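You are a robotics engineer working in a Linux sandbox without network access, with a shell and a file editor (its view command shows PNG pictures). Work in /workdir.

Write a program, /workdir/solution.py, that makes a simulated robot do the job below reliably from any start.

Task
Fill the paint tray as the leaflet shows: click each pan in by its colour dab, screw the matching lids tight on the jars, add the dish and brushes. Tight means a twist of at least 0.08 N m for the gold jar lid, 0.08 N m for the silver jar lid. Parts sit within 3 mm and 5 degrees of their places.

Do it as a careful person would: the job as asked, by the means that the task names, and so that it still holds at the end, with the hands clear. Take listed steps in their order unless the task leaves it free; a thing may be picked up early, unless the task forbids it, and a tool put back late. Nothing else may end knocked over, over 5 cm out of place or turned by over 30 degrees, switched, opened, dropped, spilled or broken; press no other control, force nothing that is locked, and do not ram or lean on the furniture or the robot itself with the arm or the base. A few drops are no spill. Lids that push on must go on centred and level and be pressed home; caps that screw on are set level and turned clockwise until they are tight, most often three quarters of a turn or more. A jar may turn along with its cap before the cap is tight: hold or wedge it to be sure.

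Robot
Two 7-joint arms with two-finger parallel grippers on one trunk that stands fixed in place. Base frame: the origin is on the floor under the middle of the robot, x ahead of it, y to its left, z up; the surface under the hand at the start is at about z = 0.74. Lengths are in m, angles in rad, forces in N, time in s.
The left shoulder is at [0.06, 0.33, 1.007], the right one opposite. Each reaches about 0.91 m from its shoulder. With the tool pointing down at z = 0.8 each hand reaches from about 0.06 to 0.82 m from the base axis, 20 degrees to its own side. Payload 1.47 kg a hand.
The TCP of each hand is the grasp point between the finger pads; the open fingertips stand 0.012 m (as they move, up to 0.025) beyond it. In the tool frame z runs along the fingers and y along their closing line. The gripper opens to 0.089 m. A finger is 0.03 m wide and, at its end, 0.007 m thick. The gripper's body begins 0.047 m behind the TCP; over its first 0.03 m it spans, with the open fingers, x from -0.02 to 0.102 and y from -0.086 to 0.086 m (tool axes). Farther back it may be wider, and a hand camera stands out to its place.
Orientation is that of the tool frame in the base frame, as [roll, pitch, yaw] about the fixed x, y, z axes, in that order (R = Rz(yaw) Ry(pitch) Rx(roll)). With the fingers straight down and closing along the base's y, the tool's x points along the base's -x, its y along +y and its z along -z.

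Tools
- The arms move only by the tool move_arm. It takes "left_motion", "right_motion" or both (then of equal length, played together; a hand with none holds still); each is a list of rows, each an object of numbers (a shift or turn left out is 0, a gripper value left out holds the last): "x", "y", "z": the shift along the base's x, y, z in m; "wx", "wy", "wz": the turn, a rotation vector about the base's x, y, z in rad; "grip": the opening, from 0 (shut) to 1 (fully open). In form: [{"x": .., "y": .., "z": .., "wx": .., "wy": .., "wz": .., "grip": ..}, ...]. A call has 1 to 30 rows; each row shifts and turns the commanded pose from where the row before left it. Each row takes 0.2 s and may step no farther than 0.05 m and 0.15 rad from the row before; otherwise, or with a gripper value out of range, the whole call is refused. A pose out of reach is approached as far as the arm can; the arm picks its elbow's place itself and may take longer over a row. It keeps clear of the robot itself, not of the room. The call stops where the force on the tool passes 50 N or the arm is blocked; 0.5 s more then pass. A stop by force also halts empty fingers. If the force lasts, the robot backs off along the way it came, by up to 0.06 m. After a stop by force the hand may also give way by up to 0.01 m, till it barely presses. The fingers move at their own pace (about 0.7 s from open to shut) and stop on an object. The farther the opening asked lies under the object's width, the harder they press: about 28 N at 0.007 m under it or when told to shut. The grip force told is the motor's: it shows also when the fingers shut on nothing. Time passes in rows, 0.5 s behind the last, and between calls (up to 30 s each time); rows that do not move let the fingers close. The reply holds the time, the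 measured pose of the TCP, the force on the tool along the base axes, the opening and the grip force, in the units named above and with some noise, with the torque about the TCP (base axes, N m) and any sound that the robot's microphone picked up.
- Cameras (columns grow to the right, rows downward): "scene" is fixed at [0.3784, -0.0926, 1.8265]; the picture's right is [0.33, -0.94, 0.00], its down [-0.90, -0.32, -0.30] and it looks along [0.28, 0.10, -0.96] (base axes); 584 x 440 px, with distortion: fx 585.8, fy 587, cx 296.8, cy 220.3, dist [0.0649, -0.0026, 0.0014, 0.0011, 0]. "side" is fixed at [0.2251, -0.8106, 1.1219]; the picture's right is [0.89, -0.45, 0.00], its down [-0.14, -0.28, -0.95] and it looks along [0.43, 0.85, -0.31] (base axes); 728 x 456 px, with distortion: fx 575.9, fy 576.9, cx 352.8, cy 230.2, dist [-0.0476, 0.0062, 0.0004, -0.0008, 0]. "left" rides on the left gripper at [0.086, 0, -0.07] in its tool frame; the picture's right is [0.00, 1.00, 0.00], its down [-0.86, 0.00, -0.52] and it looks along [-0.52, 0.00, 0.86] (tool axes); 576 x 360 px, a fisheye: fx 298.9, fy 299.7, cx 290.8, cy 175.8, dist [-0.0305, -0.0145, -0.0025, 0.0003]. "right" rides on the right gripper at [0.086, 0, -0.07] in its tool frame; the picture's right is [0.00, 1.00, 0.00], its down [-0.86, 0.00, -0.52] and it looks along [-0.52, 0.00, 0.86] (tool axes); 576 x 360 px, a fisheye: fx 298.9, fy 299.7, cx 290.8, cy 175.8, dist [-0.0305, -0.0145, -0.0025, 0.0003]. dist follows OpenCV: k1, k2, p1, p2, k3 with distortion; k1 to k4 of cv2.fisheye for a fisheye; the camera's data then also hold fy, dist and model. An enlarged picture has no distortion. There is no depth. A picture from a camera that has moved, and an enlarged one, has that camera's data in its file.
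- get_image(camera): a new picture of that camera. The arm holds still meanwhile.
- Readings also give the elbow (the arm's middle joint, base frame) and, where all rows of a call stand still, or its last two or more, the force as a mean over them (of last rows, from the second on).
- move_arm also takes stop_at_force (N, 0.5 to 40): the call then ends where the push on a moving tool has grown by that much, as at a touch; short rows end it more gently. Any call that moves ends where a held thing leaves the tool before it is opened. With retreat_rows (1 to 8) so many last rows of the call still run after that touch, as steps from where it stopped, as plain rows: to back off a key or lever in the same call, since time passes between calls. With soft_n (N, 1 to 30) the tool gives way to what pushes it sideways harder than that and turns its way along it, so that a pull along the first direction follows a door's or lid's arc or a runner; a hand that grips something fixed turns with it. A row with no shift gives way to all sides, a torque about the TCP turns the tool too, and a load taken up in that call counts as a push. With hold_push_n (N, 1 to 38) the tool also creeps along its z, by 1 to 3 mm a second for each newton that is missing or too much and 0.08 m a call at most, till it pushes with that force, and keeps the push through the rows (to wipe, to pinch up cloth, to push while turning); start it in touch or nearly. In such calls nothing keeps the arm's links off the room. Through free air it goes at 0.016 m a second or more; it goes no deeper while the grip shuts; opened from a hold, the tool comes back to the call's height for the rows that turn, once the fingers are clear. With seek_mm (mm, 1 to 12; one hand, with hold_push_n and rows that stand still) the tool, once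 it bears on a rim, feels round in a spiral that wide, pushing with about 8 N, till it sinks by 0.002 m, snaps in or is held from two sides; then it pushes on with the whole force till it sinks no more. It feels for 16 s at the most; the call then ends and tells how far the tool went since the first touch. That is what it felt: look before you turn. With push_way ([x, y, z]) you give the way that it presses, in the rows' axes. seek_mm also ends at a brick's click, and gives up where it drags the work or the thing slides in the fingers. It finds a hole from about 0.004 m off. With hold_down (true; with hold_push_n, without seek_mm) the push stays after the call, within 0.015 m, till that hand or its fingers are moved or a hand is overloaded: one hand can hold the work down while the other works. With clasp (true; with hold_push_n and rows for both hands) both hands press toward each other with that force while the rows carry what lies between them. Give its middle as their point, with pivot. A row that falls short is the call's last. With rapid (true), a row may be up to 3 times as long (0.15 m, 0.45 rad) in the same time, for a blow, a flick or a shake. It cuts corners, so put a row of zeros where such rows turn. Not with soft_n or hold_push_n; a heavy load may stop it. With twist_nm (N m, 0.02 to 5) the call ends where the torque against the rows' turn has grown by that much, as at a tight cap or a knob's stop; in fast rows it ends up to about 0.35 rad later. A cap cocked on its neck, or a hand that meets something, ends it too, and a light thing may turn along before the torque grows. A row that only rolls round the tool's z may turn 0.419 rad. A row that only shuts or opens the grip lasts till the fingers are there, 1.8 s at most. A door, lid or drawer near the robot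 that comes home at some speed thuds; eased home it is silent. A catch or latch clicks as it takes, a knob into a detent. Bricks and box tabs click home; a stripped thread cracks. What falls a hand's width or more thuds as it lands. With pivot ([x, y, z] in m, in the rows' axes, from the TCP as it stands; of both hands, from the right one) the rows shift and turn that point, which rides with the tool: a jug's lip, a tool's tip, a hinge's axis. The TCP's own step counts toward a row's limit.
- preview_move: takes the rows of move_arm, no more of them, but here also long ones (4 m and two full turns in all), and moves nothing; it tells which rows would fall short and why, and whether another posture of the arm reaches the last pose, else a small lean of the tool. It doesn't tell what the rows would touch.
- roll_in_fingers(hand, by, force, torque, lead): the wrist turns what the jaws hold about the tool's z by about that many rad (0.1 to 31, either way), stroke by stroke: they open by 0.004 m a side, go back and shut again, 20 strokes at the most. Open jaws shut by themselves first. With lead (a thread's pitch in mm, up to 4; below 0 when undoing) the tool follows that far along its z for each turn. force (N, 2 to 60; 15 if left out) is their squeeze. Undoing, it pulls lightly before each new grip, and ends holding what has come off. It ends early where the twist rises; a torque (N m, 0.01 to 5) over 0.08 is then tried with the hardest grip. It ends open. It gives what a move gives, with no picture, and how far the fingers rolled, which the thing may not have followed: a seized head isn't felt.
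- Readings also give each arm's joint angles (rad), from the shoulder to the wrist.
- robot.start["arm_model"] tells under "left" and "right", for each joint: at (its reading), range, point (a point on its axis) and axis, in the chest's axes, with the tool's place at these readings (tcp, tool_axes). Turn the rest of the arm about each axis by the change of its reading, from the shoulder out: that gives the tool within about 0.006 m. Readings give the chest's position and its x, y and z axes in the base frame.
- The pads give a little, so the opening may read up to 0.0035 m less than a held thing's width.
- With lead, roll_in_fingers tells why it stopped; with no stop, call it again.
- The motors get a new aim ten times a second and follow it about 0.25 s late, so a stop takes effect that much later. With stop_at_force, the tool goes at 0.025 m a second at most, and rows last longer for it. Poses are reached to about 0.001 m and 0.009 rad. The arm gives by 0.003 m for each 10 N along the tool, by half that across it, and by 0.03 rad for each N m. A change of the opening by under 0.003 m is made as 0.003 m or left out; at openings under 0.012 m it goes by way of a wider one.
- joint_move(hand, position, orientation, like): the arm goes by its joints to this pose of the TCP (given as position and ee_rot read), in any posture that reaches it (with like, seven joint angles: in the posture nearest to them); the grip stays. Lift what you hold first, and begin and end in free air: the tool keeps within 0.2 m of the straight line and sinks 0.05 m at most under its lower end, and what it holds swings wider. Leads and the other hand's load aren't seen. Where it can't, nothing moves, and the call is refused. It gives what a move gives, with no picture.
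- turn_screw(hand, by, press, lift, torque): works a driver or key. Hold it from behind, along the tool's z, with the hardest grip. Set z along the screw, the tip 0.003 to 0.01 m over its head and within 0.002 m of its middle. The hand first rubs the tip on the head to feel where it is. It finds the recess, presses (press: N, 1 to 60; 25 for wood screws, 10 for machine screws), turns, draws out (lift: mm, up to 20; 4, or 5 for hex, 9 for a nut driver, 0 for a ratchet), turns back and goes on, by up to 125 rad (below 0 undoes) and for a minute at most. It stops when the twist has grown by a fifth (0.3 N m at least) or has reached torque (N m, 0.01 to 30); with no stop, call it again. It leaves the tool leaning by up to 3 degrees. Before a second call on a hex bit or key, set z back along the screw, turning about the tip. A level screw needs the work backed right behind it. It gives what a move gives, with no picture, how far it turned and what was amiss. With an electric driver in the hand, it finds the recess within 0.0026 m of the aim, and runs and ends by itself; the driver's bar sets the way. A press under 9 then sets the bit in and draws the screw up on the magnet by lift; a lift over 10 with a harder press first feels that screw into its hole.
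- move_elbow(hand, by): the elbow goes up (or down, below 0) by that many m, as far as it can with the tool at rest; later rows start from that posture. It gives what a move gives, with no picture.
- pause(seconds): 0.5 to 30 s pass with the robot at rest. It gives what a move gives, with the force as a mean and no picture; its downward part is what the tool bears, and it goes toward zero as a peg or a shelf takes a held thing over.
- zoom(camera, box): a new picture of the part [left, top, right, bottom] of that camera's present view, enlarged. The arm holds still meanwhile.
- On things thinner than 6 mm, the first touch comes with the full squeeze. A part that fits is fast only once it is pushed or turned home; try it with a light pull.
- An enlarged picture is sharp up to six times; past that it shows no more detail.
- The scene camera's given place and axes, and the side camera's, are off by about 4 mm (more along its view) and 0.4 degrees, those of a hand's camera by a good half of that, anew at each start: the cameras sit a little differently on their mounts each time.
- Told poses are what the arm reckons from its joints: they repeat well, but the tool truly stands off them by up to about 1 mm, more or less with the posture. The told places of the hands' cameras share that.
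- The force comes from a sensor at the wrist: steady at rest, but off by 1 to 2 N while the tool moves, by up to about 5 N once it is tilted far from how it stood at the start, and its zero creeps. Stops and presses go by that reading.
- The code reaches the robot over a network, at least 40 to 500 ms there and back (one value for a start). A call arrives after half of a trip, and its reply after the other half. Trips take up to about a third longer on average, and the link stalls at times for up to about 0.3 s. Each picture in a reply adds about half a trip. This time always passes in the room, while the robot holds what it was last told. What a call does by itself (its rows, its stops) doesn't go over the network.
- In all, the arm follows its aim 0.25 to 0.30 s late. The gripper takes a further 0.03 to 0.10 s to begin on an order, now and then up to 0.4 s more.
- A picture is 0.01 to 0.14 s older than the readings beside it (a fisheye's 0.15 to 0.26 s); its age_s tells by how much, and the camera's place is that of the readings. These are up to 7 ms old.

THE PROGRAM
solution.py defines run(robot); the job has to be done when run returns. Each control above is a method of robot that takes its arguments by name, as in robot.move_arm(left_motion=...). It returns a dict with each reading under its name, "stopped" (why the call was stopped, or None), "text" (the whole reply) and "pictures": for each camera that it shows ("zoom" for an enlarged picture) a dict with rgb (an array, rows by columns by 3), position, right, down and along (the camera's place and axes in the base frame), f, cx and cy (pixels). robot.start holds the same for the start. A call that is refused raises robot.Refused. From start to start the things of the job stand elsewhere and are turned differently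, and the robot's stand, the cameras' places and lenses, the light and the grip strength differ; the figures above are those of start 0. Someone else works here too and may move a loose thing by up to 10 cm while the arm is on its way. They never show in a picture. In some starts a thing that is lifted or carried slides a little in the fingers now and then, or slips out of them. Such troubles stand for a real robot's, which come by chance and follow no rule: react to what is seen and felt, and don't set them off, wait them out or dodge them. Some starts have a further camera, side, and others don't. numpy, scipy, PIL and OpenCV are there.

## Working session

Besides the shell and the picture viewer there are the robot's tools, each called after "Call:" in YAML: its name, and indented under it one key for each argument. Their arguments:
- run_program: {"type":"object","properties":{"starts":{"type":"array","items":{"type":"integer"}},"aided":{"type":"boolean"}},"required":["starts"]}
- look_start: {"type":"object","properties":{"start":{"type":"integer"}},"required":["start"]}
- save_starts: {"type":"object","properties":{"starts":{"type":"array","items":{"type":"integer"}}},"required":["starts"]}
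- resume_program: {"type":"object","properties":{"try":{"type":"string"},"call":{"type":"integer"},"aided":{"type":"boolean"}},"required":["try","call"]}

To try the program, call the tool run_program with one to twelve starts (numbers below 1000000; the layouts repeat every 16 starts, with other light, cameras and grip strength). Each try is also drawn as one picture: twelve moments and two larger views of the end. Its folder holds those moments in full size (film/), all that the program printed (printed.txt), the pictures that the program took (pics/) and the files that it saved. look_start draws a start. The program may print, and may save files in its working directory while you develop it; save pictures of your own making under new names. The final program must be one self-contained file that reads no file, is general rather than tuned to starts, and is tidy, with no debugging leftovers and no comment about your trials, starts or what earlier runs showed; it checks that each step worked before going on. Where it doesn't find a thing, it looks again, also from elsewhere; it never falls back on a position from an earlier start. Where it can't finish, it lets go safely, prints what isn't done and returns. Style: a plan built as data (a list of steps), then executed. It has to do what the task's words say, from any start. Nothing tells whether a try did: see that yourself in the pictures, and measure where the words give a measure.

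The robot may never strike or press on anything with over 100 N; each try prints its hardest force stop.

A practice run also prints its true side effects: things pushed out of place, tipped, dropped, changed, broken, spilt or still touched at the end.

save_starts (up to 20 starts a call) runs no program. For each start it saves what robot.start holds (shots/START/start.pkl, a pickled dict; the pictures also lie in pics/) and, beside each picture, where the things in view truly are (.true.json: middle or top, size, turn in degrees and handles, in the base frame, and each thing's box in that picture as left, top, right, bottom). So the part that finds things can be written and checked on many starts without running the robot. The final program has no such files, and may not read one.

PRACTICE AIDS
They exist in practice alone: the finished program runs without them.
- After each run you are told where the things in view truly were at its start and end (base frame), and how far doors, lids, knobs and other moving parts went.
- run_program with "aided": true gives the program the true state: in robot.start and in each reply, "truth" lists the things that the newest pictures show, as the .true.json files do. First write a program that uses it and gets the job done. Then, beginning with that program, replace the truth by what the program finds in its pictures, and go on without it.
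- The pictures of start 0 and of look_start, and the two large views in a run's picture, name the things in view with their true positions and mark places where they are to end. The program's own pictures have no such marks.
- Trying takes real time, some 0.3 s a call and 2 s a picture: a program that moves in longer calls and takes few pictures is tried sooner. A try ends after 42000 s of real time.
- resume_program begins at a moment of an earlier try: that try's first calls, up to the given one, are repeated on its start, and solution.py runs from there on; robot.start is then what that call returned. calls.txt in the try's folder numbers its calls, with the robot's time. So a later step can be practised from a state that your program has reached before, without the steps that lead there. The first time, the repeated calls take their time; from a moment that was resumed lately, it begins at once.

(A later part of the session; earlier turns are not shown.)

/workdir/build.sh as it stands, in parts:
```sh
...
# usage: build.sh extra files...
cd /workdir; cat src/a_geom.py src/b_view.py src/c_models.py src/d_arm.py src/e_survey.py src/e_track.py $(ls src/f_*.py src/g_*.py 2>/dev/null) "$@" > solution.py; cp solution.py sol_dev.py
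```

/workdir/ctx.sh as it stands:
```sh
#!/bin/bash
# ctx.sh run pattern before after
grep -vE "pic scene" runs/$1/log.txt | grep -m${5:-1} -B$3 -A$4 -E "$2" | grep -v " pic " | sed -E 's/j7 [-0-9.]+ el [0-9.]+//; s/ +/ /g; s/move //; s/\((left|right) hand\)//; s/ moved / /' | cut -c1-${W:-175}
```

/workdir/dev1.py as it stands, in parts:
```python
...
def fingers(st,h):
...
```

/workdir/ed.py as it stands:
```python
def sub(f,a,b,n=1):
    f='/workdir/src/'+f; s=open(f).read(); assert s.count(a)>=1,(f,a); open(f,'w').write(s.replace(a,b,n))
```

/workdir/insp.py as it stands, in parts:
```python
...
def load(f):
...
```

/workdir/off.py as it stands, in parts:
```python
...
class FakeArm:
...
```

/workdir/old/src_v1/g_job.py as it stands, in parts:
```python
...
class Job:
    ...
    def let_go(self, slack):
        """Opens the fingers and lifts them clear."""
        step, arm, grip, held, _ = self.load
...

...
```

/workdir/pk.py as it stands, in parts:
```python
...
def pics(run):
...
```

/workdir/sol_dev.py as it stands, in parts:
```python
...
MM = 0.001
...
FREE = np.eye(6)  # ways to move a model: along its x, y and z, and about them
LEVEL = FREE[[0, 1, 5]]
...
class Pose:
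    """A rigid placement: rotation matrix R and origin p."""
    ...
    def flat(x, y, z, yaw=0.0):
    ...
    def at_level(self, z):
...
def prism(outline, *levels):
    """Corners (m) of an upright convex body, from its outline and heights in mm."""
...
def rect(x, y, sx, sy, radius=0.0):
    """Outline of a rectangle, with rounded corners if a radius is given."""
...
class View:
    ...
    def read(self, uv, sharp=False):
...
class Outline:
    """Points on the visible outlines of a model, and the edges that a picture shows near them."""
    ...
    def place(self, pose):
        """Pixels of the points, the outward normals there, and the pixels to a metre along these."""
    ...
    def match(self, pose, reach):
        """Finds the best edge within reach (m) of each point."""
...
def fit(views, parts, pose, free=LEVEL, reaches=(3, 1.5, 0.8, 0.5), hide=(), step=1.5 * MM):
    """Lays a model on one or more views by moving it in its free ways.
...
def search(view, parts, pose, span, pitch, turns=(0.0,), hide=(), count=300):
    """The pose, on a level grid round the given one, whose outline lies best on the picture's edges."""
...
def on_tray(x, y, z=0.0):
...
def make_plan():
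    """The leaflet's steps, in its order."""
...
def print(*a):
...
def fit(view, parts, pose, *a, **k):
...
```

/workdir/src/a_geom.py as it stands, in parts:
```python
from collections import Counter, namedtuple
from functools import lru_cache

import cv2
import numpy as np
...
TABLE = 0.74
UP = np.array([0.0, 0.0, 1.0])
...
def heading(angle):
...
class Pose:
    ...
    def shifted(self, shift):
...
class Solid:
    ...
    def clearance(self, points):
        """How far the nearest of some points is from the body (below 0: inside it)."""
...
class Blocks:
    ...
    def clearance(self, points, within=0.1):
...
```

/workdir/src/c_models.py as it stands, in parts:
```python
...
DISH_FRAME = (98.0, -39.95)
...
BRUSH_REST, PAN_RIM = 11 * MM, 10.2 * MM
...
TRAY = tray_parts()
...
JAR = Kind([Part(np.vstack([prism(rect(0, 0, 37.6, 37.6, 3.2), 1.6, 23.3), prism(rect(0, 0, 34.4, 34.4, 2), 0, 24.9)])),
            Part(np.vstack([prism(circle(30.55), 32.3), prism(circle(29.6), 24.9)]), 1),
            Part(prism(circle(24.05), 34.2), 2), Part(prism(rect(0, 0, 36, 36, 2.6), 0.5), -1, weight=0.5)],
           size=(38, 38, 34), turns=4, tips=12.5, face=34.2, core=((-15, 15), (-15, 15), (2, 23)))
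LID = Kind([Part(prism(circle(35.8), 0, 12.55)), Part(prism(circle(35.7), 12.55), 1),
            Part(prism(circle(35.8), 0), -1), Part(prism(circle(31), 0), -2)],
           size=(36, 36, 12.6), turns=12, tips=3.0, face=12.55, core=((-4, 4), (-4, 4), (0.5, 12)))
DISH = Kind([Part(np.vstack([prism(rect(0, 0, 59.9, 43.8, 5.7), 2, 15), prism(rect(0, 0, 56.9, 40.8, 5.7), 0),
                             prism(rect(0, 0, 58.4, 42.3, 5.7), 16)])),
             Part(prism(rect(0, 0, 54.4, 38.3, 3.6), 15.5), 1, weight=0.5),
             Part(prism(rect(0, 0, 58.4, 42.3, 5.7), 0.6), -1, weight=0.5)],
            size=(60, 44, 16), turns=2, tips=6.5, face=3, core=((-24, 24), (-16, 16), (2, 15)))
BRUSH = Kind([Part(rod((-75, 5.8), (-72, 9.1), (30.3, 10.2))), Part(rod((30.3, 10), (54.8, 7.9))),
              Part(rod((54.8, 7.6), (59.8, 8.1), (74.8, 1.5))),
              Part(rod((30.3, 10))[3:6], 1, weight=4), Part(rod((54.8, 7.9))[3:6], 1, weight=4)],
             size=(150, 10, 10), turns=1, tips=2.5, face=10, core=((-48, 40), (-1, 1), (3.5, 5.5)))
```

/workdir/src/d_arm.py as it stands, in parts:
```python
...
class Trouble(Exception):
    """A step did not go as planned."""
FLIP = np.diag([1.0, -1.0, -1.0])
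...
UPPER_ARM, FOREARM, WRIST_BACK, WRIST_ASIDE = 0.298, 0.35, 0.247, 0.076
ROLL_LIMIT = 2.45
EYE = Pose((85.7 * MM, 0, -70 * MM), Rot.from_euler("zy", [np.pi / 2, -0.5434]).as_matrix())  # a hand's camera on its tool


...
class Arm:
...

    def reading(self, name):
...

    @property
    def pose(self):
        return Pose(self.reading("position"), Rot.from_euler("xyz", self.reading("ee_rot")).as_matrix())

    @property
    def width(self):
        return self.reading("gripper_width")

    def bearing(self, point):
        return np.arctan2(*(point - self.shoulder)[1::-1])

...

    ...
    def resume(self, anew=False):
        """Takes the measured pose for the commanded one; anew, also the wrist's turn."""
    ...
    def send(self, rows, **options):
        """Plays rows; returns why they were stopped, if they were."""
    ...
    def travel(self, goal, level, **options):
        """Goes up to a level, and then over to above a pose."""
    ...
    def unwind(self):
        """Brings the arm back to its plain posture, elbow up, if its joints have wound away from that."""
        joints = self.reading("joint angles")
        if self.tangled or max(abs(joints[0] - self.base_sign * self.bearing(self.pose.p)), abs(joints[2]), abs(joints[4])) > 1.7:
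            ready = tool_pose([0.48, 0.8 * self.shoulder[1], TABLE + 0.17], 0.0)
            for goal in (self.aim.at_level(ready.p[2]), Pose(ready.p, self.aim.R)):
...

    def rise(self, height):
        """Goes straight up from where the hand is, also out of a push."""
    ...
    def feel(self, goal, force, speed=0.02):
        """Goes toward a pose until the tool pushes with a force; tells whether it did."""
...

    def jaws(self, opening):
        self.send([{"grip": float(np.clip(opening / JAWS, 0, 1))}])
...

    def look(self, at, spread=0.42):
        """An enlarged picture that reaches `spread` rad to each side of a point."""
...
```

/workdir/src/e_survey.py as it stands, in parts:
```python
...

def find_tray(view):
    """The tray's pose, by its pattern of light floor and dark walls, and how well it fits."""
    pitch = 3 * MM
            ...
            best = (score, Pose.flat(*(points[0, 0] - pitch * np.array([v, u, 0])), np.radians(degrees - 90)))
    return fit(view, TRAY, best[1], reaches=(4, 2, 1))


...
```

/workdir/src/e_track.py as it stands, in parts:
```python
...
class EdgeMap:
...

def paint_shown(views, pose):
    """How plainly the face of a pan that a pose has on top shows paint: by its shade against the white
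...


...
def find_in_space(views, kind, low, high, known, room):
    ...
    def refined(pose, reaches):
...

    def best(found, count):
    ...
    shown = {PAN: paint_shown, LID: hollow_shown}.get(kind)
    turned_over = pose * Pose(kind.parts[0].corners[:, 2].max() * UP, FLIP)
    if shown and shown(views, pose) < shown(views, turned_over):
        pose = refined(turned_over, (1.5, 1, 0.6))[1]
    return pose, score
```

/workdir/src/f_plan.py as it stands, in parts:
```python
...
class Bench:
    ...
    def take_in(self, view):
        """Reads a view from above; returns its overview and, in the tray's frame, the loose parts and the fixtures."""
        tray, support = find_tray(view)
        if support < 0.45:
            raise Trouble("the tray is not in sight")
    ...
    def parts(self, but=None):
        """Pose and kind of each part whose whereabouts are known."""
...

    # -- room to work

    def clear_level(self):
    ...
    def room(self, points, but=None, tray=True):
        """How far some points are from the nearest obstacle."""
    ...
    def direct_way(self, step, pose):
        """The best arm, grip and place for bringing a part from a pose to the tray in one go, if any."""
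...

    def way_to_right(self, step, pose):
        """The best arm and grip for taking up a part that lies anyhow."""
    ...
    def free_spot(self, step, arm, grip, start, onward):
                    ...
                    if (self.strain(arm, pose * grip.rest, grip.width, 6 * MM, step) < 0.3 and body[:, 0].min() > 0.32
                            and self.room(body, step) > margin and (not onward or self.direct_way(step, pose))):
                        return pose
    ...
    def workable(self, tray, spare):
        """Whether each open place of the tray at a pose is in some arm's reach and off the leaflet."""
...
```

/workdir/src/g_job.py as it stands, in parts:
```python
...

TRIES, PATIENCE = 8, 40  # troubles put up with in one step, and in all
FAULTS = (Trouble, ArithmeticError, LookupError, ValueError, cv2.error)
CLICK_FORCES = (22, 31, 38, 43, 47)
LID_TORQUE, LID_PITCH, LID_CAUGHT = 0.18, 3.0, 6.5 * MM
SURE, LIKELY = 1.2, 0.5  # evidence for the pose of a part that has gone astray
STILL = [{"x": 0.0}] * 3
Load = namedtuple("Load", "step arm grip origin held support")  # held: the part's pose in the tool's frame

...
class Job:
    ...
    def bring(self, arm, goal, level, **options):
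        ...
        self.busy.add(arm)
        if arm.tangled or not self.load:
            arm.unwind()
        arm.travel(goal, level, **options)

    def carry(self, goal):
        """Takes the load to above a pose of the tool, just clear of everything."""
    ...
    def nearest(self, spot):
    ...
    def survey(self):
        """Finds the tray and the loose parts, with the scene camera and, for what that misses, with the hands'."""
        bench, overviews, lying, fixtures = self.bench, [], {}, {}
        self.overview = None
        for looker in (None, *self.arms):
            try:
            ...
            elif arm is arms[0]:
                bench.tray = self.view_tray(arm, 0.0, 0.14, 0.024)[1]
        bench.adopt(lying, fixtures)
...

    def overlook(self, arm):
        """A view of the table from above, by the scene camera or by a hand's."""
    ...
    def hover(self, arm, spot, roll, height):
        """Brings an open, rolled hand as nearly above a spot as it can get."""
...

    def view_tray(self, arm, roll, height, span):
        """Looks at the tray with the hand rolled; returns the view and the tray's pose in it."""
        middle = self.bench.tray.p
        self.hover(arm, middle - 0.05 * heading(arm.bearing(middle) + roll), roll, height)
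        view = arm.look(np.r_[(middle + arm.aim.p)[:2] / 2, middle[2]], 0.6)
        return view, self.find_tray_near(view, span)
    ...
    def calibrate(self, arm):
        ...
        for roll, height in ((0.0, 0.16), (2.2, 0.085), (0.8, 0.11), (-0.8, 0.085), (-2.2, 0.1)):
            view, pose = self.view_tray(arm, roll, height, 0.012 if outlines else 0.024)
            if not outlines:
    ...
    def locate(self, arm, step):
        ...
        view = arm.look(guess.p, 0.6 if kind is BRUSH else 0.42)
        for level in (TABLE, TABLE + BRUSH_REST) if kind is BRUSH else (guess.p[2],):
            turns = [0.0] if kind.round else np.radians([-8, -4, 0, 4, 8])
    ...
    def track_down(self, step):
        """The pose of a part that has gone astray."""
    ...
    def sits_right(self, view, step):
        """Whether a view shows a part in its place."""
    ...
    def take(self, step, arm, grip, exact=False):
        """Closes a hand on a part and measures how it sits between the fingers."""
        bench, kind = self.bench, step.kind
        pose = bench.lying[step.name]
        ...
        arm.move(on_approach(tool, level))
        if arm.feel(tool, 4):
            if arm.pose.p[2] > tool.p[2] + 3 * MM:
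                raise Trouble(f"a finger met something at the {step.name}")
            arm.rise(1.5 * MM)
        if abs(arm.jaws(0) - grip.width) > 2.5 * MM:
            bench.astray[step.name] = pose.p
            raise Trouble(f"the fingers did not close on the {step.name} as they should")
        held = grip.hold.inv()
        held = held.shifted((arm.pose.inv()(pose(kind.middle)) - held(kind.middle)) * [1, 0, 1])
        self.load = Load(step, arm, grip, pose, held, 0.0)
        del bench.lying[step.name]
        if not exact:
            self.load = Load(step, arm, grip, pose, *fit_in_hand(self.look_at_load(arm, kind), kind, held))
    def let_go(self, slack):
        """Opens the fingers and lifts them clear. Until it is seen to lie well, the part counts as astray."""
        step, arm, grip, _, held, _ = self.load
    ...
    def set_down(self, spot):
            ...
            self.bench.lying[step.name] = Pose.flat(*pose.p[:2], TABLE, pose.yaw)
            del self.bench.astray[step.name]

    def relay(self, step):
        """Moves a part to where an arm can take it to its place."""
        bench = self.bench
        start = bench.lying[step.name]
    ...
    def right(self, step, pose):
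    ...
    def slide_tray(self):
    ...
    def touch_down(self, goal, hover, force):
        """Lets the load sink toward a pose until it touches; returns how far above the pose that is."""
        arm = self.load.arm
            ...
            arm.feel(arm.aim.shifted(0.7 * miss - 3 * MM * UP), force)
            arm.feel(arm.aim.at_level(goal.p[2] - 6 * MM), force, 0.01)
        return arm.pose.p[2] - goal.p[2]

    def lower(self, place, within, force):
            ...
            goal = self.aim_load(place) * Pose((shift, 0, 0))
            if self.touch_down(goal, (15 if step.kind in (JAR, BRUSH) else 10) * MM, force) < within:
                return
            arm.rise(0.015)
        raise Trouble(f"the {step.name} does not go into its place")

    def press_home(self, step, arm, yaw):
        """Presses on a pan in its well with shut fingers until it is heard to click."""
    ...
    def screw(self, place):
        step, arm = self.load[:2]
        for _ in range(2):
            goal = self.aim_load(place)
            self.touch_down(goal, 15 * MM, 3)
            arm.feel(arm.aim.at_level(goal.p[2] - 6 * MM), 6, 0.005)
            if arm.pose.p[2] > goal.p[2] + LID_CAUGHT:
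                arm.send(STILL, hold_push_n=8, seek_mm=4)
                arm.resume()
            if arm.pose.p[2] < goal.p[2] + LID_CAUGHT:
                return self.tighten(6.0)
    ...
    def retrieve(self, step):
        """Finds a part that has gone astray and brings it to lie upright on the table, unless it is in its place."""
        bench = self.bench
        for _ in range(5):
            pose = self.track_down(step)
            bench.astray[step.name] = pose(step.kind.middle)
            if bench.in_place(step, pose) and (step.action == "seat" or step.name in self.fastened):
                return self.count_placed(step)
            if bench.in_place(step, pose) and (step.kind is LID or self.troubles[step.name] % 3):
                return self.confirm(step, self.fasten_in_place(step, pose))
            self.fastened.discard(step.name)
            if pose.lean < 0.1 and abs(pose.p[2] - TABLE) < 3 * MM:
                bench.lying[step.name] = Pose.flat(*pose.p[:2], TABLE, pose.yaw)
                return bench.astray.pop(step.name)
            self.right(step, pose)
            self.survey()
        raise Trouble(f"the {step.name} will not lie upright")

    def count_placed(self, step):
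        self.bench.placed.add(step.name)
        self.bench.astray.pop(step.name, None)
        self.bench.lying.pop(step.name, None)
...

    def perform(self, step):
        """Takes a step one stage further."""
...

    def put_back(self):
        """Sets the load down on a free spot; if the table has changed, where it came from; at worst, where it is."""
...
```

```bash
cd /workdir; cat > t9.py <<'E'
import re,glob,numpy as np,pickle
rows=[]
for run in sorted(glob.glob('runs/030_*')):
    P={}
    f=open(run+'/pics.pkl','rb')
    while True:
        try: q=pickle.load(f)
        except EOFError: break
        q.pop('rgb'); P[q['n']]=q
    log=open(run+'/log.txt').read().split('\n')
    for i,l in enumerate(log):
        m=re.match(r'\s+c(\d+) pic (left|right)',l)
        if m and i+2<len(log) and 'find_tray_near' in log[i+1]:
            q=P[int(m[1])]; h=m[2]
            if h not in q['mounts']: continue
            g=re.search(r'<([-\d.]+) ([-\d.]+) ([-\d.]+)\|([-\d.]+)',log[i+1]); j=q['state'][h+'_joint angles']; p=q['state'][h+'_position']
            b=np.arctan2(p[1]-(0.33 if h=='left' else -0.33),p[0]-0.06)
            rows.append((int(run[-2:]),int(m[1]),h=='left',float(g[3])-756,j[0]+b,j[1],j[2],j[4],q['state'][h+'_elbow'][2]))
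r=np.array(rows); np.set_printoptions(precision=2,suppress=True,linewidth=150)
w=np.abs(r[:,[4,6,7]]).max(1)
for a,b in ((0,.4),(.4,.8),(.8,1.2),(1.2,1.7),(1.7,9)):
    k=(w>=a)&(w<b); print(a,b,k.sum(),np.abs(r[k,3]).mean().round(2),np.abs(r[k,3]).max().round(1))
print(r[np.abs(r[:,3])>1.1]); print(r[w>1.5])
E
python3 t9.py
```

```text
0 0.4 200 0.33 1.3
0.4 0.8 152 0.28 1.3
0.8 1.2 93 0.33 1.8
1.2 1.7 28 0.26 0.9
1.7 9 21 0.44 4.1
[[ 23.   403.     1.     1.1   -0.25   0.5    0.29  -0.18   1.24]
 [ 23.   418.     0.     1.8    1.17   0.82   0.02  -0.02   1.17]
 [ 23.   424.     0.     1.2    1.16   0.83   0.02  -0.02   1.17]
 [ 23.   447.     1.     1.3   -0.83   0.16   0.86  -0.15   1.29]
 [ 34.   456.     0.     1.3    0.13   0.72   0.26  -0.2    1.19]
 [ 35.    33.     1.     4.1   -2.5   -1.02   2.13   0.86   1.14]
 [ 35.   131.     1.     1.3   -0.5    0.89   0.73  -0.62   1.16]]
[[ 23.   309.     0.     0.9    1.66   0.61  -0.33   0.25   1.22]
 [ 23.   325.     0.     0.4    1.65   0.58  -0.32   0.22   1.22]
 [ 23.   333.     0.     0.7    1.67   0.8   -0.29   0.23   1.18]
 [ 23.   340.     0.     0.7    1.69   0.77  -0.31   0.24   1.18]
 [ 23.   365.     0.     0.     1.9    0.88  -0.65   0.55   1.16]
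 [ 23.   374.     0.     0.6    1.63   0.75  -0.22   0.18   1.19]
 [ 24.    41.     1.    -0.4   -2.77  -0.77   2.64   0.41   1.18]
 [ 24.    57.     1.     0.4   -2.72  -0.78   2.58   0.45   1.19]
 [ 25.    79.     0.     0.8    1.71   0.37  -1.13   0.4    1.27]
 [ 25.   268.     0.     0.5   -1.88  -0.81   2.36   0.64   1.18]
 [ 25.   284.     0.     0.4   -1.88  -0.81   2.35   0.64   1.18]
 [ 29.   181.     0.    -0.1   -2.1   -0.9    2.15   0.83   1.17]
 [ 29.   197.     0.    -0.2   -2.1   -0.92   2.13   0.84   1.16]
 [ 29.   401.     0.     0.    -1.76  -1.03   1.93   1.04   1.14]
 [ 29.   417.     0.    -0.1   -1.78  -1.03   1.93   1.03   1.14]
 [ 30.   297.     0.     0.2    1.87   0.43  -1.11   0.58   1.26]
 [ 30.   313.     0.     0.1    1.86   0.4   -1.1    0.52   1.27]
 [ 30.   321.     0.     0.     1.72   0.5   -1.02   0.61   1.25]
 [ 30.   337.     0.     0.     1.72   0.46  -1.01   0.55   1.26]
 [ 30.   591.     0.     0.5   -1.5   -0.5    1.97   0.52   1.25]
 [ 31.   142.     0.     0.2   -1.03  -0.6    1.98   0.6    1.24]
 [ 31.   504.     0.     0.3   -1.11  -0.61   2.04   0.59   1.23]
 [ 34.   212.     0.     0.4   -1.93  -1.06   2.27   0.79   1.12]
 [ 34.   227.     0.     0.5   -1.91  -1.06   2.25   0.8    1.12]
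 [ 35.    33.     1.     4.1   -2.5   -1.02   2.13   0.86   1.14]
 [ 35.    51.     0.     0.     2.91  -0.54  -2.1   -0.52   1.25]]
```

```bash
cd /workdir; python3 - <<'E'
from pk import pics
P=pics('030_start32')
for n in (472,476): print(P[n]['state']['right_joint angles'],P[n]['state']['right_elbow'])
import pickle
s=pickle.load(open('shots/0/start.pkl','rb')); print(s['arm_model']['right']['range'],s['arm_model']['left']['range'])
E
W=150 ./ctx.sh 030_start23 "does not go" 22 0 | cut -c1-130;  W=150 ./ctx.sh 030_start23 "does not go" 0 60 | grep -A14 "TAKE dish" | cut -c1-130
```

```text
[2.171, -0.794, -2.084, 1.785, -0.796, 1.059, -0.784] [0.2262, -0.491, 1.194]
[2.225, -0.874, -2.178, 1.792, -0.873, 0.965, -0.747] [0.2428, -0.4972, 1.1721]
[[-3.05433, 3.05433], [-2.02458, 2.05949], [-3.05433, 3.05433], [-0.05236, 3.15905], [-3.05433, 3.05433], [-1.65806, 3.10669], [-3.05433, 3.05433]] [[-3.05433, 3.05433], [-2.02458, 2.05949], [-3.05433, 3.05433], [-0.05236, 3.15905], [-3.05433, 3.05433], [-1.65806, 3.10669], [-3.05433, 3.05433]]
touch_down <606.6 36.9 786.8|16.8 180.0> -> 0.0048 
 c417 703.3 r n=2 [0.6057, 0.037, 0.8069] [0.295 0.004] F [0.2, -0.2, 0.2] w 0.044 27.5 
 fit find_tray_near <504.1 47.0 757.8|16.7 0.0> 0.72
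 fit find_tray_near <503.4 46.8 756.0|16.6 0.0> 0.47
fit_in_hand -> (<0.9 0.0 30.8|-180.0 180.0> 0.8704) 
 c419 704.6 r n=2 [0.6092, 0.0363, 0.807] [0.286 0.007] F [0.0, -0.1, 0.0] w 0.044 27.6 
 c420 705.9 r n=3 stop_=4 [0.609, 0.0361, 0.7963] [0.286 0.004] F [0.6, -0.6, 0.6] w 0.044 27.8 
 c421 706.7 r n=1 stop_=6 [0.6088, 0.036, 0.7932] [0.286 0.002] F [0.2, -0.2, 0.2] w 0.044 27.2 
 c422 708.2 r n=7 stop_=6 [0.6096, 0.0365, 0.7911] [0.286 0.01 ] F [-0.1, -0.4, 1.0] w 0.044 27.2 stop 5 : FORCE
touch_down <608.6 36.4 786.8|16.6 180.0> -> 0.0043 
 c423 709.2 r n=2 [0.6092, 0.0364, 0.806] [0.286 0.003] F [0.2, 0.0, 0.1] w 0.044 27.4 
 fit find_tray_near <503.7 46.8 757.2|16.8 0.0> 0.73
 fit find_tray_near <502.5 46.4 756.0|16.5 0.0> 0.51
fit_in_hand -> (<0.7 0.0 30.8|180.0 180.0> 0.8049) 
 c425 710.6 r n=2 [0.6061, 0.0354, 0.806] [0.286 0.003] F [0.0, -0.1, -0.1] w 0.044 27.4 
 c426 711.8 r n=3 stop_=4 [0.6056, 0.0351, 0.7967] [0.286 0.003] F [0.2, 0.0, 0.4] w 0.044 28.1 
 c427 712.5 r n=1 stop_=6 [0.6061, 0.0356, 0.7939] [0.286 0.003] F [0.3, 0.0, 0.2] w 0.044 27.6 
 c428 714.0 r n=7 stop_=6 [0.6063, 0.0356, 0.7917] [0.288 0.002] F [0.3, -0.2, 0.9] w 0.044 27.7 stop 5 : FORCE
touch_down <606.2 35.5 786.8|16.5 180.0> -> 0.0049 
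 c429 715.0 r n=2 [0.6061, 0.0355, 0.8069] [0.286 0.002] F [0.2, -0.1, 0.2] w 0.044 27.8 
PRINT dish: the dish does not go into its place
TAKE dish left grip<0.0 0.0 31.3|0.0 180.0> w44 c0.0 rest
 c448 742.9 l n=10 [0.6103, -0.0975, 0.8245] [0.401 0.004] F [0.3, -0.2, -0.3] w 0.056 0.0 
 fit locate <610.9 -98.5 740.0|22.4 0.0> 0.63
 c450 744.1 l n=2 [0.611, -0.0981, 0.825] [0.391 0.006] F [0.1, -0.3, -0.2] w 0.056 0.0 
 c451 747.5 l n=14 stop_=4 [0.6109, -0.0976, 0.771] [0.391 0.006] F [-0.1, -0.1, -0.3] w 0.056 0.0 
 c452 749.0 l n=1 [0.6105, -0.0977, 0.7712] [0.391 0.003] F [0.1, 0.1, -0.1] w 0.044 27.8 
fit_in_hand -> (<-0.2 0.0 31.2|0.0 180.0> 0.7404) 
 c454 755.5 l n=29 [0.6085, 0.0367, 0.8312] [-2.841e+00 2.000e-03] F [0.0, -0.2, -0.6] w 0.044 28.0 
 fit find_tray_near <503.1 47.1 756.4|16.9 0.0> 0.83
 fit find_tray_near <503.2 47.1 756.0|16.9 0.0> 0.81
fit_in_hand -> (<-0.1 0.0 31.2|0.0 180.0> 0.7931) 
 c456 756.8 l n=2 [0.6087, 0.0368, 0.8312] [-2.848 0.003] F [0.0, -0.2, -0.4] w 0.044 27.5 
 c457 759.2 l n=9 stop_=4 [0.6086, 0.0366, 0.797] [-2.848e+00 2.000e-03] F [0.1, -0.3, -0.4] w 0.044 27.2 
 c458 760.0 l n=1 stop_=6 [0.6081, 0.0378, 0.7949] [-2.848 0.003] F [0.1, -0.2, -0.6] w 0.044 27.5 
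 c459 761.9 l n=7 stop_=6 [0.6084, 0.0371, 0.7873] [-2.85 0.003] F [-0.2, -0.2, 0.4] w 0.044 28.2 stop 7 : FORCE
```

```bash
cd /workdir; cat > t9.py <<'E'
from off import *
import re,glob
plan=make_plan()
for run in sorted(glob.glob('runs/030_*')):
    P=pics(run[5:]); log=open(run+'/log.txt').read().split('\n'); cur=None; out=[]
    for i,l in enumerate(log):
        if l.startswith('PERFORM'): cur=l[8:]
        m=re.match(r'\s+c(\d+) pic (left|right)',l)
        if cur=='dish' and m and i+3<len(log) and 'find_tray_near' in log[i+2] and 'fit_in_hand' in log[i+3]:
            g=re.search(r'<([-\d.]+) ([-\d.]+) ([-\d.]+)\|([-\d.]+) [\d.]+> moved\s+([\d.]+)',log[i+2]); t=Pose.flat(float(g[1])*MM,float(g[2])*MM,.756,np.radians(float(g[4])))
            g0=re.search(r'<([-\d.]+) ([-\d.]+) ([-\d.]+)\|([-\d.]+) [\d.]+> moved\s+([\d.]+)',log[i+1])
            v=FakeArm(P[int(m[1])]).view
            hide=[(t*s.place)(s.kind.corners) for s in plan[:16]]+[v.tool(prism(rect(0,0,62,46),15,33))]
            pose=search(v,TRAY,t,6*MM,MM,hide=hide)[0]
            a,s=fit(v,TRAY,pose,FREE[[0,1,2,5]],(4,2.5,1.2,.6),hide); b,s2=fit(v,TRAY,a.at_level(.756),LEVEL,(2.5,1.2,.6),hide)
            td=next((x for x in log[i:i+12] if x.startswith('touch_down')),'')[-7:]
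            d=lambda p:(p*on_tray(*DISH_FRAME)).p
            print(run[-2:],m[1],'old z %.1f %s/%s'%(float(g0[3])-756,g0[5],g[5]),'new z %.1f %.2f/%.2f'%(a.p[2]/MM-756,s,s2),'shift',np.round(t.R.T@(d(b)-d(t))/MM,1)[:2],'n',len(Outline(v,TRAY,b,hide).points),td)
E
python3 t9.py
```

```text
20 549 old z 0.1 0.78/0.78 new z 0.0 0.77/0.77 shift [0.1 0. ] n 1448 
20 583 old z 0.1 0.76/0.76 new z 0.1 0.78/0.78 shift [0. 0.] n 1415 0.0001 
23 412 old z 0.7 0.71/0.63 new z 0.7 0.69/0.62 shift [ 0. -0.] n 1303 0.0048 
23 418 old z 1.8 0.72/0.47 new z 1.8 0.69/0.44 shift [-0.  -0.1] n 990 0.0043 
23 424 old z 1.2 0.73/0.51 new z 1.2 0.69/0.47 shift [0.3 0.1] n 935 0.0049 
23 455 old z 0.4 0.83/0.81 new z 0.3 0.82/0.82 shift [-0.   0.2] n 471 0.0001 
24 419 old z 0.1 0.93/0.93 new z -0.0 0.93/0.94 shift [-0.  -0.1] n 518 0.0001 
25 564 old z 0.0 0.90/0.90 new z -0.1 0.90/0.90 shift [-0. -0.] n 515 0.0050 
25 570 old z -0.2 0.88/0.87 new z -0.3 0.91/0.86 shift [-0.1 -0. ] n 432 0.0050 
25 576 old z 0.1 0.89/0.89 new z 0.1 0.89/0.89 shift [0.  0.1] n 425 0.0049 
25 606 old z 0.7 0.61/0.53 new z 0.7 0.62/0.56 shift [-0.  0.] n 1447 0.0049 
25 612 old z 0.6 0.59/0.56 new z 0.6 0.57/0.54 shift [-0.   0.1] n 1119 0.0000 
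29 552 old z 0.1 0.85/0.85 new z 0.0 0.85/0.84 shift [-0.  0.] n 495 0.0001 
30 519 old z -0.1 0.78/0.77 new z -0.1 0.76/0.75 shift [0.1 0.1] n 1308 
30 608 old z 0.0 0.75/0.76 new z 0.0 0.76/0.76 shift [-0. -0.] n 1313 0.0001 
31 596 old z -0.4 0.74/0.72 new z -0.4 0.71/0.64 shift [0.3 0.1] n 1335 0.0001 
32 508 old z 0.7 0.93/0.80 new z 0.6 0.92/0.85 shift [0.  0.1] n 512 0.0049 
32 514 old z 0.0 0.89/0.89 new z -0.1 0.90/0.90 shift [0. 0.] n 432 0.0049 
32 520 old z 0.0 0.91/0.91 new z -0.1 0.92/0.92 shift [0. 0.] n 431 0.0049 
32 552 old z -0.5 0.74/0.70 new z -0.4 0.74/0.70 shift [ 0.4 -0. ] n 1438 0.0003 
34 505 old z 0.1 0.90/0.91 new z -0.0 0.91/0.91 shift [0. 0.] n 505 0.0000 
35 650 old z -0.9 0.80/0.60 new z -0.8 0.76/0.62 shift [ 0.2 -0.1] n 1341 0.0002 
```

```bash
cd /workdir; cat > td.py <<'E'
import re,glob,sys,collections
for run in sorted(glob.glob('runs/%s_*'%sys.argv[1])):
    cur=None; d=collections.defaultdict(list)
    for l in open(run+'/log.txt'):
        if l.startswith('PERFORM'): cur=l.split()[-1]
        if l.startswith('touch_down'): d[cur].append('%.1f'%(float(l.split('->')[1].split()[0])*1000))
    print(run[-8:],' | '.join(k+' '+' '.join(v) for k,v in d.items()))
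E
python3 td.py 030; W=150 ./ctx.sh 030_start35 "second brush does not" 34 0 | cut -c1-130
```

```text
_start20 pan 1.4 1.1 1.3 0.9 1.6 1.2 1.2 1.2 1.4 1.1 1.3 1.1 | jar 0.1 0.1 | lid 4.7 4.8 | dish 0.1 | brush 0.6 0.9
_start23 pan 1.6 1.0 1.6 1.4 1.4 1.3 1.4 1.5 1.4 1.2 1.3 1.5 | jar -0.0 -0.0 | lid 7.9 4.7 | dish 4.8 4.3 4.9 0.1 | brush 0.3 -6.0
_start24 pan 1.4 1.3 1.1 1.3 0.6 1.2 1.6 1.3 1.1 1.4 1.5 1.5 | jar 0.0 -0.9 | lid 4.5 4.6 | dish -0.1 | brush 0.9 0.6
_start25 pan 1.3 1.2 1.1 1.1 1.2 1.3 0.9 1.5 1.3 1.2 1.4 0.9 | jar -0.4 -0.1 | lid 8.8 4.5 | dish 5.0 5.0 4.9 4.9 -0.0 | brush 0.8 0.6
_start29 pan 1.1 1.1 1.2 1.1 1.5 1.1 1.3 1.2 1.2 1.2 1.3 1.1 1.5 | jar -0.1 -0.1 | lid 4.5 4.7 | dish 0.1 | brush 0.7 0.5
_start30 pan 1.2 3.4 1.5 1.3 1.5 3.3 1.3 1.2 1.7 1.2 1.8 1.5 1.8 1.3 | jar -0.5 -0.0 | lid 4.7 4.2 | dish -0.1 | brush 0.9 0.8
_start31 pan 1.4 1.7 1.2 1.3 1.1 1.6 1.3 1.6 1.2 1.4 1.2 1.2 | jar -0.2 0.3 | lid 4.6 4.9 | dish 0.1 | brush 0.9 0.7
_start32 pan 1.0 1.1 1.2 1.4 1.3 1.3 1.1 1.7 1.2 1.3 1.2 1.2 | jar -0.2 -0.0 | lid 4.6 4.5 | dish 4.9 4.9 4.9 -0.3 | brush 1.0 0.7
_start34 pan 1.5 1.3 1.2 1.2 1.0 1.4 1.1 1.3 1.3 1.5 1.1 1.1 | jar -0.0 -0.0 | lid 4.4 4.3 | dish 0.0 | brush 0.7 0.5
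_start35 pan 0.9 0.7 2.4 1.0 1.5 0.9 0.6 0.7 0.7 1.3 1.1 1.4 1.2 | jar 0.0 0.1 | lid 4.5 4.5 | dish 0.2 | brush 0.9 -5.6
 fit find_tray_near <607.2 -157.7 755.5|12.4 0.0> 0.91
 fit find_tray_near <607.3 -157.8 756.0|12.5 0.0> 0.83
 fit sits_right <568.7 -218.0 762.3|12.9 0.0> <-0.8 -0.4 0.0|0.5 0.0> 0.58
sits_right -> True 
PERFORM second brush
TAKE second brush right grip<0.0 0.0 27.3|0.0 180.0> w10 c0.0 rest
 c728 1284.2 r n=15 [0.7317, -0.3908, 0.8254] [-1.572 0.003] F [0.1, 0.0, -0.5] w 0.022 0.1 
 fit locate <731.0 -388.0 740.0|-90.2 0.0> 0.70
 fit locate <731.1 -390.2 751.0|-90.0 0.0> 0.62
 c730 1285.7 r n=2 [0.7308, -0.3884, 0.8255] [-1.571 0.003] F [0.2, -0.7, -0.7] w 0.022 0.0 
 c731 1289.6 r n=15 stop_=4 [0.7309, -0.3882, 0.7695] [-1.58 0.003] F [0.9, -0.6, 0.3] w 0.0216 0.1 stop 15 : FORCE
 c732 1290.6 r n=2 [0.7309, -0.3882, 0.7702] [-1.58 0.003] F [0.6, -0.4, -0.2] w 0.022 0.0 
 c733 1291.6 r n=1 [0.7309, -0.3882, 0.7701] [-1.58 0.003] F [0.6, -0.4, 0.0] w 0.0096 27.4 
fit_in_hand -> (<-1.4 -0.0 30.1|0.0 180.0> 0.4044) 
 c735 1295.8 r n=17 [0.5761, -0.2459, 0.8313] [0.222 0.004] F [0.1, -0.8, -0.2] w 0.0096 27.5 
 fit find_tray_near <607.1 -157.7 755.3|12.4 0.0> 0.92
 fit find_tray_near <607.5 -157.9 756.0|12.4 0.0> 0.77
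fit_in_hand -> (<-1.4 -0.0 30.1|0.0 180.0> 0.2941) 
 c737 1297.3 r n=2 [0.5776, -0.2462, 0.832] [0.222 0.004] F [0.2, -0.9, -0.2] w 0.0096 27.8 
 c738 1299.1 r n=6 stop_=4 [0.5774, -0.2459, 0.8074] [0.222 0.003] F [0.7, -0.5, -0.4] w 0.0096 27.6 
 c739 1299.9 r n=1 stop_=6 [0.5783, -0.2465, 0.8047] [0.222 0.004] F [0.3, -0.8, -0.4] w 0.0096 28.1 
 c740 1302.5 r n=10 stop_=6 [0.5772, -0.2466, 0.7868] [0.222 0.004] F [0.1, -0.6, 0.1] w 0.0096 27.9 
touch_down <577.3 -246.3 792.4|12.4 180.0> -> -0.0056 
 c741 1303.6 r n=1 [0.5781, -0.2459, 0.7876] [0.222 0.004] F [1.1, 0.5, 2.4] w 0.0185 0.2 
 c742 1304.8 r n=3 [0.5773, -0.2461, 0.8169] [0.222 0.004] F [0.2, -0.7, -0.2] w 0.0185 0.1 
 fit find_tray_near <606.9 -157.5 755.2|12.4 0.0> 0.88
 fit find_tray_near <607.3 -157.6 756.0|12.5 0.0> 0.75
 fit sits_right <578.5 -245.7 762.3|12.3 0.0> <2.7 0.1 0.0|-0.2 0.0> 0.63
sits_right -> False 
PRINT second brush: the second brush does not sit right
```

```bash
cd /workdir; cp -r src old/src_v2; python3 - <<'E'
from ed import sub
# arm
sub('d_arm.py','''    def bearing(self, point):''','''    @property
    def wound(self):
        """Whether the joints have wound far away from the plain posture, in which the elbow is up."""
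        joints = self.reading("joint angles")
        return max(abs(joints[0] - self.base_sign * self.bearing(self.pose.p)), abs(joints[2]), abs(joints[4])) > 1.7

    def bearing(self, point):''')
sub('d_arm.py','''        """Brings the arm back to its plain posture, elbow up, if its joints have wound away from that."""
        joints = self.reading("joint angles")
        if self.tangled or max(abs(joints[0] - self.base_sign * self.bearing(self.pose.p)), abs(joints[2]), abs(joints[4])) > 1.7:
''','''        """Brings the arm back to its plain posture, if need be."""
        if self.tangled or self.wound:
''')
sub('d_arm.py','''    def jaws(self, opening):''','''    def seek(self, width):
        """From a touch on a rim, feels round for the opening and sinks into it."""
        self.send(STILL, hold_push_n=8, seek_mm=width / MM)
        self.resume()

    def jaws(self, opening):''')
sub('d_arm.py','ROLL_LIMIT = 2.45\n','ROLL_LIMIT = 2.45\nSTILL = [{"x": 0.0}] * 3\n')
sub('g_job.py','STILL = [{"x": 0.0}] * 3\n','')
# survey
sub('e_survey.py','''def find_tray(view):
    """The tray's pose, by its pattern of light floor and dark walls, and how well it fits."""''','''def find_tray(view, contents):
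    """The pose of the tray with some bodies in it, by its pattern of light floor and dark walls, and how well it fits."""''')
sub('e_survey.py','return fit(view, TRAY, best[1], reaches=(4, 2, 1))','return fit(view, TRAY, best[1], LEVEL, (4, 2, 1), [best[1](body) for body in contents])')
sub('f_plan.py','''        tray, support = find_tray(view)
        if support < 0.45:''','''        tray, support = find_tray(view, [step.place(step.kind.corners) for step in self.plan if step.name in self.placed])
        if support < 0.4:''')
sub('f_plan.py','(not onward or self.direct_way(step, pose))','(not onward or self.handy(step, pose))')
sub('f_plan.py','''    def way_to_right(self, step, pose):''','''    def handy(self, step, pose):
        """Whether a part can go from a pose to the tray in one go, with some reach to spare."""
        way = self.direct_way(step, pose)
        return way and self.direct_way(step, pose.shifted(0.01 * heading(way[0].bearing(pose.p))))

    def way_to_right(self, step, pose):''')
sub('f_plan.py','''    # -- room to work
''','''    def lies_upright(self, step, pose):
        """Whether a part at a pose stands on the table; with nothing to lean on, a slight lean is taken for none."""
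        alone = self.room(pose(step.kind.skin), step) > 3 * MM
        return pose.lean < (0.25 if alone else 0.1) and abs(pose.p[2] - TABLE) < 3 * MM

    def levels(self, step):
        """The levels at which a part that was seen from above may lie."""
        spot = self.lying[step.name].at_level(TABLE + 3 * MM).p
        if step.kind is not BRUSH:
            return [TABLE]
        if "rest" not in self.fixtures:
            return [TABLE, TABLE + BRUSH_REST]
        return [TABLE + BRUSH_REST * (self.fixtures["rest"].clearance(spot[None]) < 0)]

    # -- room to work
''')
sub('e_track.py','''def paint_shown(''','''def turned_over(kind, pose):
    return pose * Pose(kind.parts[0].corners[:, 2].max() * UP, FLIP)


def paint_shown(''')
sub('e_track.py','''    turned_over = pose * Pose(kind.parts[0].corners[:, 2].max() * UP, FLIP)
    if shown and shown(views, pose) < shown(views, turned_over):
        pose = refined(turned_over, (1.5, 1, 0.6))[1]''','''    if shown and shown(views, pose) < shown(views, turned_over(kind, pose)):
        pose = refined(turned_over(kind, pose), (1.5, 1, 0.6))[1]''')
# job
sub('g_job.py','''        if arm.tangled or not self.load:
            arm.unwind()
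        arm.travel(goal, level, **options)
''','''        for _ in range(2):
            if arm.tangled or not self.load:
                arm.unwind()
            arm.travel(goal, level, **options)
            if self.load or not arm.wound:
                break
''')
sub('g_job.py','''        bench, overviews, lying, fixtures = self.bench, [], {}, {}
        self.overview = None
''','''        bench, overviews, lying, fixtures = self.bench, [], {}, {}
''')
sub('g_job.py','''    def overlook(self, arm):''','''    def refresh(self):
        if self.overview is None:
            self.survey()

    def overlook(self, arm):''')
sub('g_job.py','self.view_tray(arm, 0.0, 0.14, 0.024)[1]','self.view_tray(arm, bench.tray.p, 0.0, 0.14, 0.024)[1]')
sub('g_job.py','''    def view_tray(self, arm, roll, height, span):
        """Looks at the tray with the hand rolled; returns the view and the tray's pose in it."""
        middle = self.bench.tray.p
        self.hover(arm, middle - 0.05 * heading(arm.bearing(middle) + roll), roll, height)
        view = arm.look(np.r_[(middle + arm.aim.p)[:2] / 2, middle[2]], 0.6)''','''    def view_tray(self, arm, spot, roll, height, span):
        """Looks at a spot of the tray with the hand rolled; returns the view and the tray's pose in it."""
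        self.hover(arm, spot - 0.05 * heading(arm.bearing(spot) + roll), roll, height)
        view = arm.look(np.r_[(spot + arm.aim.p)[:2] / 2, spot[2]], 0.6)''')
sub('g_job.py','self.view_tray(arm, roll, height, 0.012 if outlines else 0.024)','self.view_tray(arm, bench.tray.p, roll, height, 0.012 if outlines else 0.024)')
sub('g_job.py','for level in (TABLE, TABLE + BRUSH_REST) if kind is BRUSH else (guess.p[2],):','for level in self.bench.levels(step):')
sub('g_job.py','''        if arm.feel(tool, 4):
            if arm.pose.p[2] > tool.p[2] + 3 * MM:
                raise Trouble(f"a finger met something at the {step.name}")
            arm.rise(1.5 * MM)
        if abs(arm.jaws(0) - grip.width) > 2.5 * MM:
            bench.astray[step.name] = pose.p
            raise Trouble(f"the fingers did not close on the {step.name} as they should")
''','''        bench.astray[step.name] = pose(kind.middle)
        del bench.lying[step.name]
        if arm.feel(tool, 4):
            if grip.upright or arm.pose.p[2] > tool.p[2] + 3 * MM:
                raise Trouble(f"a finger met something at the {step.name}")
            arm.rise(1.5 * MM)
        if abs(arm.jaws(0) - grip.width) > 2.5 * MM:
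            raise Trouble(f"the fingers did not close on the {step.name} as they should")
''')
sub('g_job.py','''        self.load = Load(step, arm, grip, pose, held, 0.0)
        del bench.lying[step.name]
''','''        self.load = Load(step, arm, grip, pose, held, 0.0)
''')
sub('g_job.py','''        """Closes a hand on a part and measures how it sits between the fingers."""''','''        """Closes a hand on a part and measures how it sits between the fingers.
        From then on the part counts as astray, until it is known to lie well."""''')
sub('g_job.py','''"""Opens the fingers and lifts them clear. Until it is seen to lie well, the part counts as astray."""''','''"""Opens the fingers and lifts them clear."""''')
sub('g_job.py','''            del self.bench.astray[step.name]

''','''            del self.bench.astray[step.name]
        else:
            self.overview = None

''')
sub('g_job.py','''        """Lets the load sink toward a pose until it touches; returns how far above the pose that is."""''','''        """Lets the load sink toward a pose until it touches."""''')
sub('g_job.py','''            arm.feel(arm.aim.at_level(goal.p[2] - 6 * MM), force, 0.01)
        return arm.pose.p[2] - goal.p[2]
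''','''            if not arm.feel(arm.aim.at_level(goal.p[2] - 6 * MM), force, 0.01):
                raise Trouble(f"the {self.load.step.name} was not felt to touch")
''')
sub('g_job.py','''            if self.touch_down(goal, (15 if step.kind in (JAR, BRUSH) else 10) * MM, force) < within:
                return
''','''            self.touch_down(goal, (15 if step.kind in (JAR, BRUSH) else 10) * MM, force)
            if step.kind in (JAR, DISH) and within < arm.pose.p[2] - goal.p[2] < RIMS:
                arm.seek(3 * MM)
            if arm.pose.p[2] - goal.p[2] < within:
                return
''')
sub('g_job.py','''                arm.send(STILL, hold_push_n=8, seek_mm=4)
                arm.resume()
''','''                arm.seek(4 * MM)
''')
sub('g_job.py','SURE, LIKELY =','RIMS = 12 * MM  # no frame or socket holds a part higher than this above its seat\nSURE, LIKELY =')
sub('g_job.py','''        for _ in range(5):
            pose = self.track_down(step)
            bench.astray[step.name] = pose(step.kind.middle)
            if bench.in_place(step, pose) and (step.action == "seat" or step.name in self.fastened):
                return self.count_placed(step)
            if bench.in_place(step, pose) and (step.kind is LID or self.troubles[step.name] % 3):
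                return self.confirm(step, self.fasten_in_place(step, pose))
            self.fastened.discard(step.name)
            if pose.lean < 0.1 and abs(pose.p[2] - TABLE) < 3 * MM:
                bench.lying[step.name] = Pose.flat(*pose.p[:2], TABLE, pose.yaw)
                return bench.astray.pop(step.name)
            self.right(step, pose)
            self.survey()
        raise Trouble(f"the {step.name} will not lie upright")
''','''        pose = self.track_down(step)
        bench.astray[step.name] = pose(step.kind.middle)
        in_place = bench.in_place(step, pose)
        if step.name in self.fastened and (in_place or bench.in_place(step, turned_over(step.kind, pose))):
            self.count_placed(step)
            return
        self.fastened.discard(step.name)
        if in_place and step.action == "seat":
            self.count_placed(step)
        elif in_place and (step.kind is LID or self.troubles[step.name] % 3):
            self.confirm(step, self.fasten_in_place(step, pose))
        elif bench.lies_upright(step, pose):
            bench.lying[step.name] = Pose.flat(*pose.p[:2], TABLE, pose.yaw)
            del bench.astray[step.name]
        else:
            self.right(step, pose)
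''')
sub('g_job.py','''"""Finds a part that has gone astray and brings it to lie upright on the table, unless it is in its place."""''','''"""Finds a part that has gone astray and, unless it is in its place, sees to its lying upright on the table."""''')
s=open('src/g_job.py').read()
a=s.index('    def perform(self, step):'); b=s.index('    def put_back(self):')
s=s[:a]+'''    def place(self, step, arm, grip, place):
        """Brings a part from the table into its place."""
        self.take(step, arm, grip)
        self.carry(self.bench.tray * place * grip.hold)
        getattr(self, step.action)(place)
        self.confirm(step, arm)

    def perform(self, step):
        """Does a step, with whatever has to be done first so that a hand can do it."""
        bench = self.bench
        for _ in range(STAGES):
            self.refresh()
            if step.name not in bench.lying:
                bench.astray.setdefault(step.name, (bench.tray * step.place).p)
            if not bench.workable(bench.tray, 0.0):
                self.slide_tray()
            elif step.name in bench.astray:
                self.retrieve(step)
            elif way := bench.direct_way(step, bench.lying[step.name]):
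                self.place(step, *way)
            else:
                self.relay(step)
            if step.name in bench.placed:
                return
        raise Trouble(f"the {step.name} cannot be brought to its place")

    def audit(self):
        """Looks the tray over, closely where in doubt; what is not seen in its place any more counts as astray."""
        bench = self.bench
        self.refresh()
        doubtful = [step for step in self.plan if step.name in bench.placed]
        for step, roll in product(doubtful, (0.0, 1.6, -1.6)):
            if step in doubtful:
                spot = (bench.tray * step.place).p
                view, bench.tray = self.view_tray(self.nearest(spot)[0], spot, roll, 0.1, 6 * MM)
                doubtful = [other for other in doubtful if not self.sits_right(view, other)]
        for step in doubtful:
            bench.placed.remove(step.name)
            bench.astray[step.name] = (bench.tray * step.place).p
        if doubtful:
            raise Trouble("not seen in place: " + ", ".join(step.name for step in doubtful))

'''+s[b:]
s=s.replace('TRIES, PATIENCE = 8, 40  # troubles put up with in one step, and in all\n','TRIES, PATIENCE = 8, 40  # troubles put up with in one step, and in all\nSTAGES = 9  # of fetching, turning and placing a part, in one try\n')
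open('src/g_job.py','w').write(s)
sub('a_geom.py','from functools import lru_cache\n','from functools import lru_cache\nfrom itertools import product\n')
E
grep -n "astray" src/f_plan.py src/g_job.py | cut -c1-170
```

```text
src/f_plan.py:120:        self.astray = {}  # for parts that may lie anyhow, where they were last known to be
src/f_plan.py:123:        self.reference = None  # the latest overview with no part astray
src/f_plan.py:129:        return [step for step in self.plan if not any(step.name in known for known in (lying, self.astray, self.placed))]
src/f_plan.py:172:        for spot in blobs(evidence, step.kind, self.astray[step.name]):
src/f_plan.py:217:        strays = [np.linalg.norm(points - self.astray[step.name], axis=1).min() - step.kind.size[1] / 2
src/f_plan.py:218:                  for step in self.plan if but and step is not but and step.name in self.astray]
src/g_job.py:9:SURE, LIKELY = 1.2, 0.5  # evidence for the pose of a part that has gone astray
src/g_job.py:78:            if looker is None and not bench.astray:
src/g_job.py:183:        """Where to look for a part that has gone astray: where the scene camera sees something odd,
src/g_job.py:185:        bench, lost = self.bench, self.bench.astray[step.name]
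src/g_job.py:192:        """The pose of a part that has gone astray."""
src/g_job.py:219:        From then on the part counts as astray, until it is known to lie well."""
src/g_job.py:229:        bench.astray[step.name] = pose(kind.middle)
src/g_job.py:246:        self.bench.astray[step.name] = (arm.pose * held)(step.kind.middle)
src/g_job.py:261:            del self.bench.astray[step.name]
src/g_job.py:420:        """Finds a part that has gone astray and, unless it is in its place, sees to its lying upright on the table."""
src/g_job.py:423:        bench.astray[step.name] = pose(step.kind.middle)
src/g_job.py:435:            del bench.astray[step.name]
src/g_job.py:441:        self.bench.astray.pop(step.name, None)
src/g_job.py:466:                bench.astray.setdefault(step.name, (bench.tray * step.place).p)
src/g_job.py:469:            elif step.name in bench.astray:
src/g_job.py:480:        """Looks the tray over, closely where in doubt; what is not seen in its place any more counts as astray."""
src/g_job.py:491:            bench.astray[step.name] = (bench.tray * step.place).p
```

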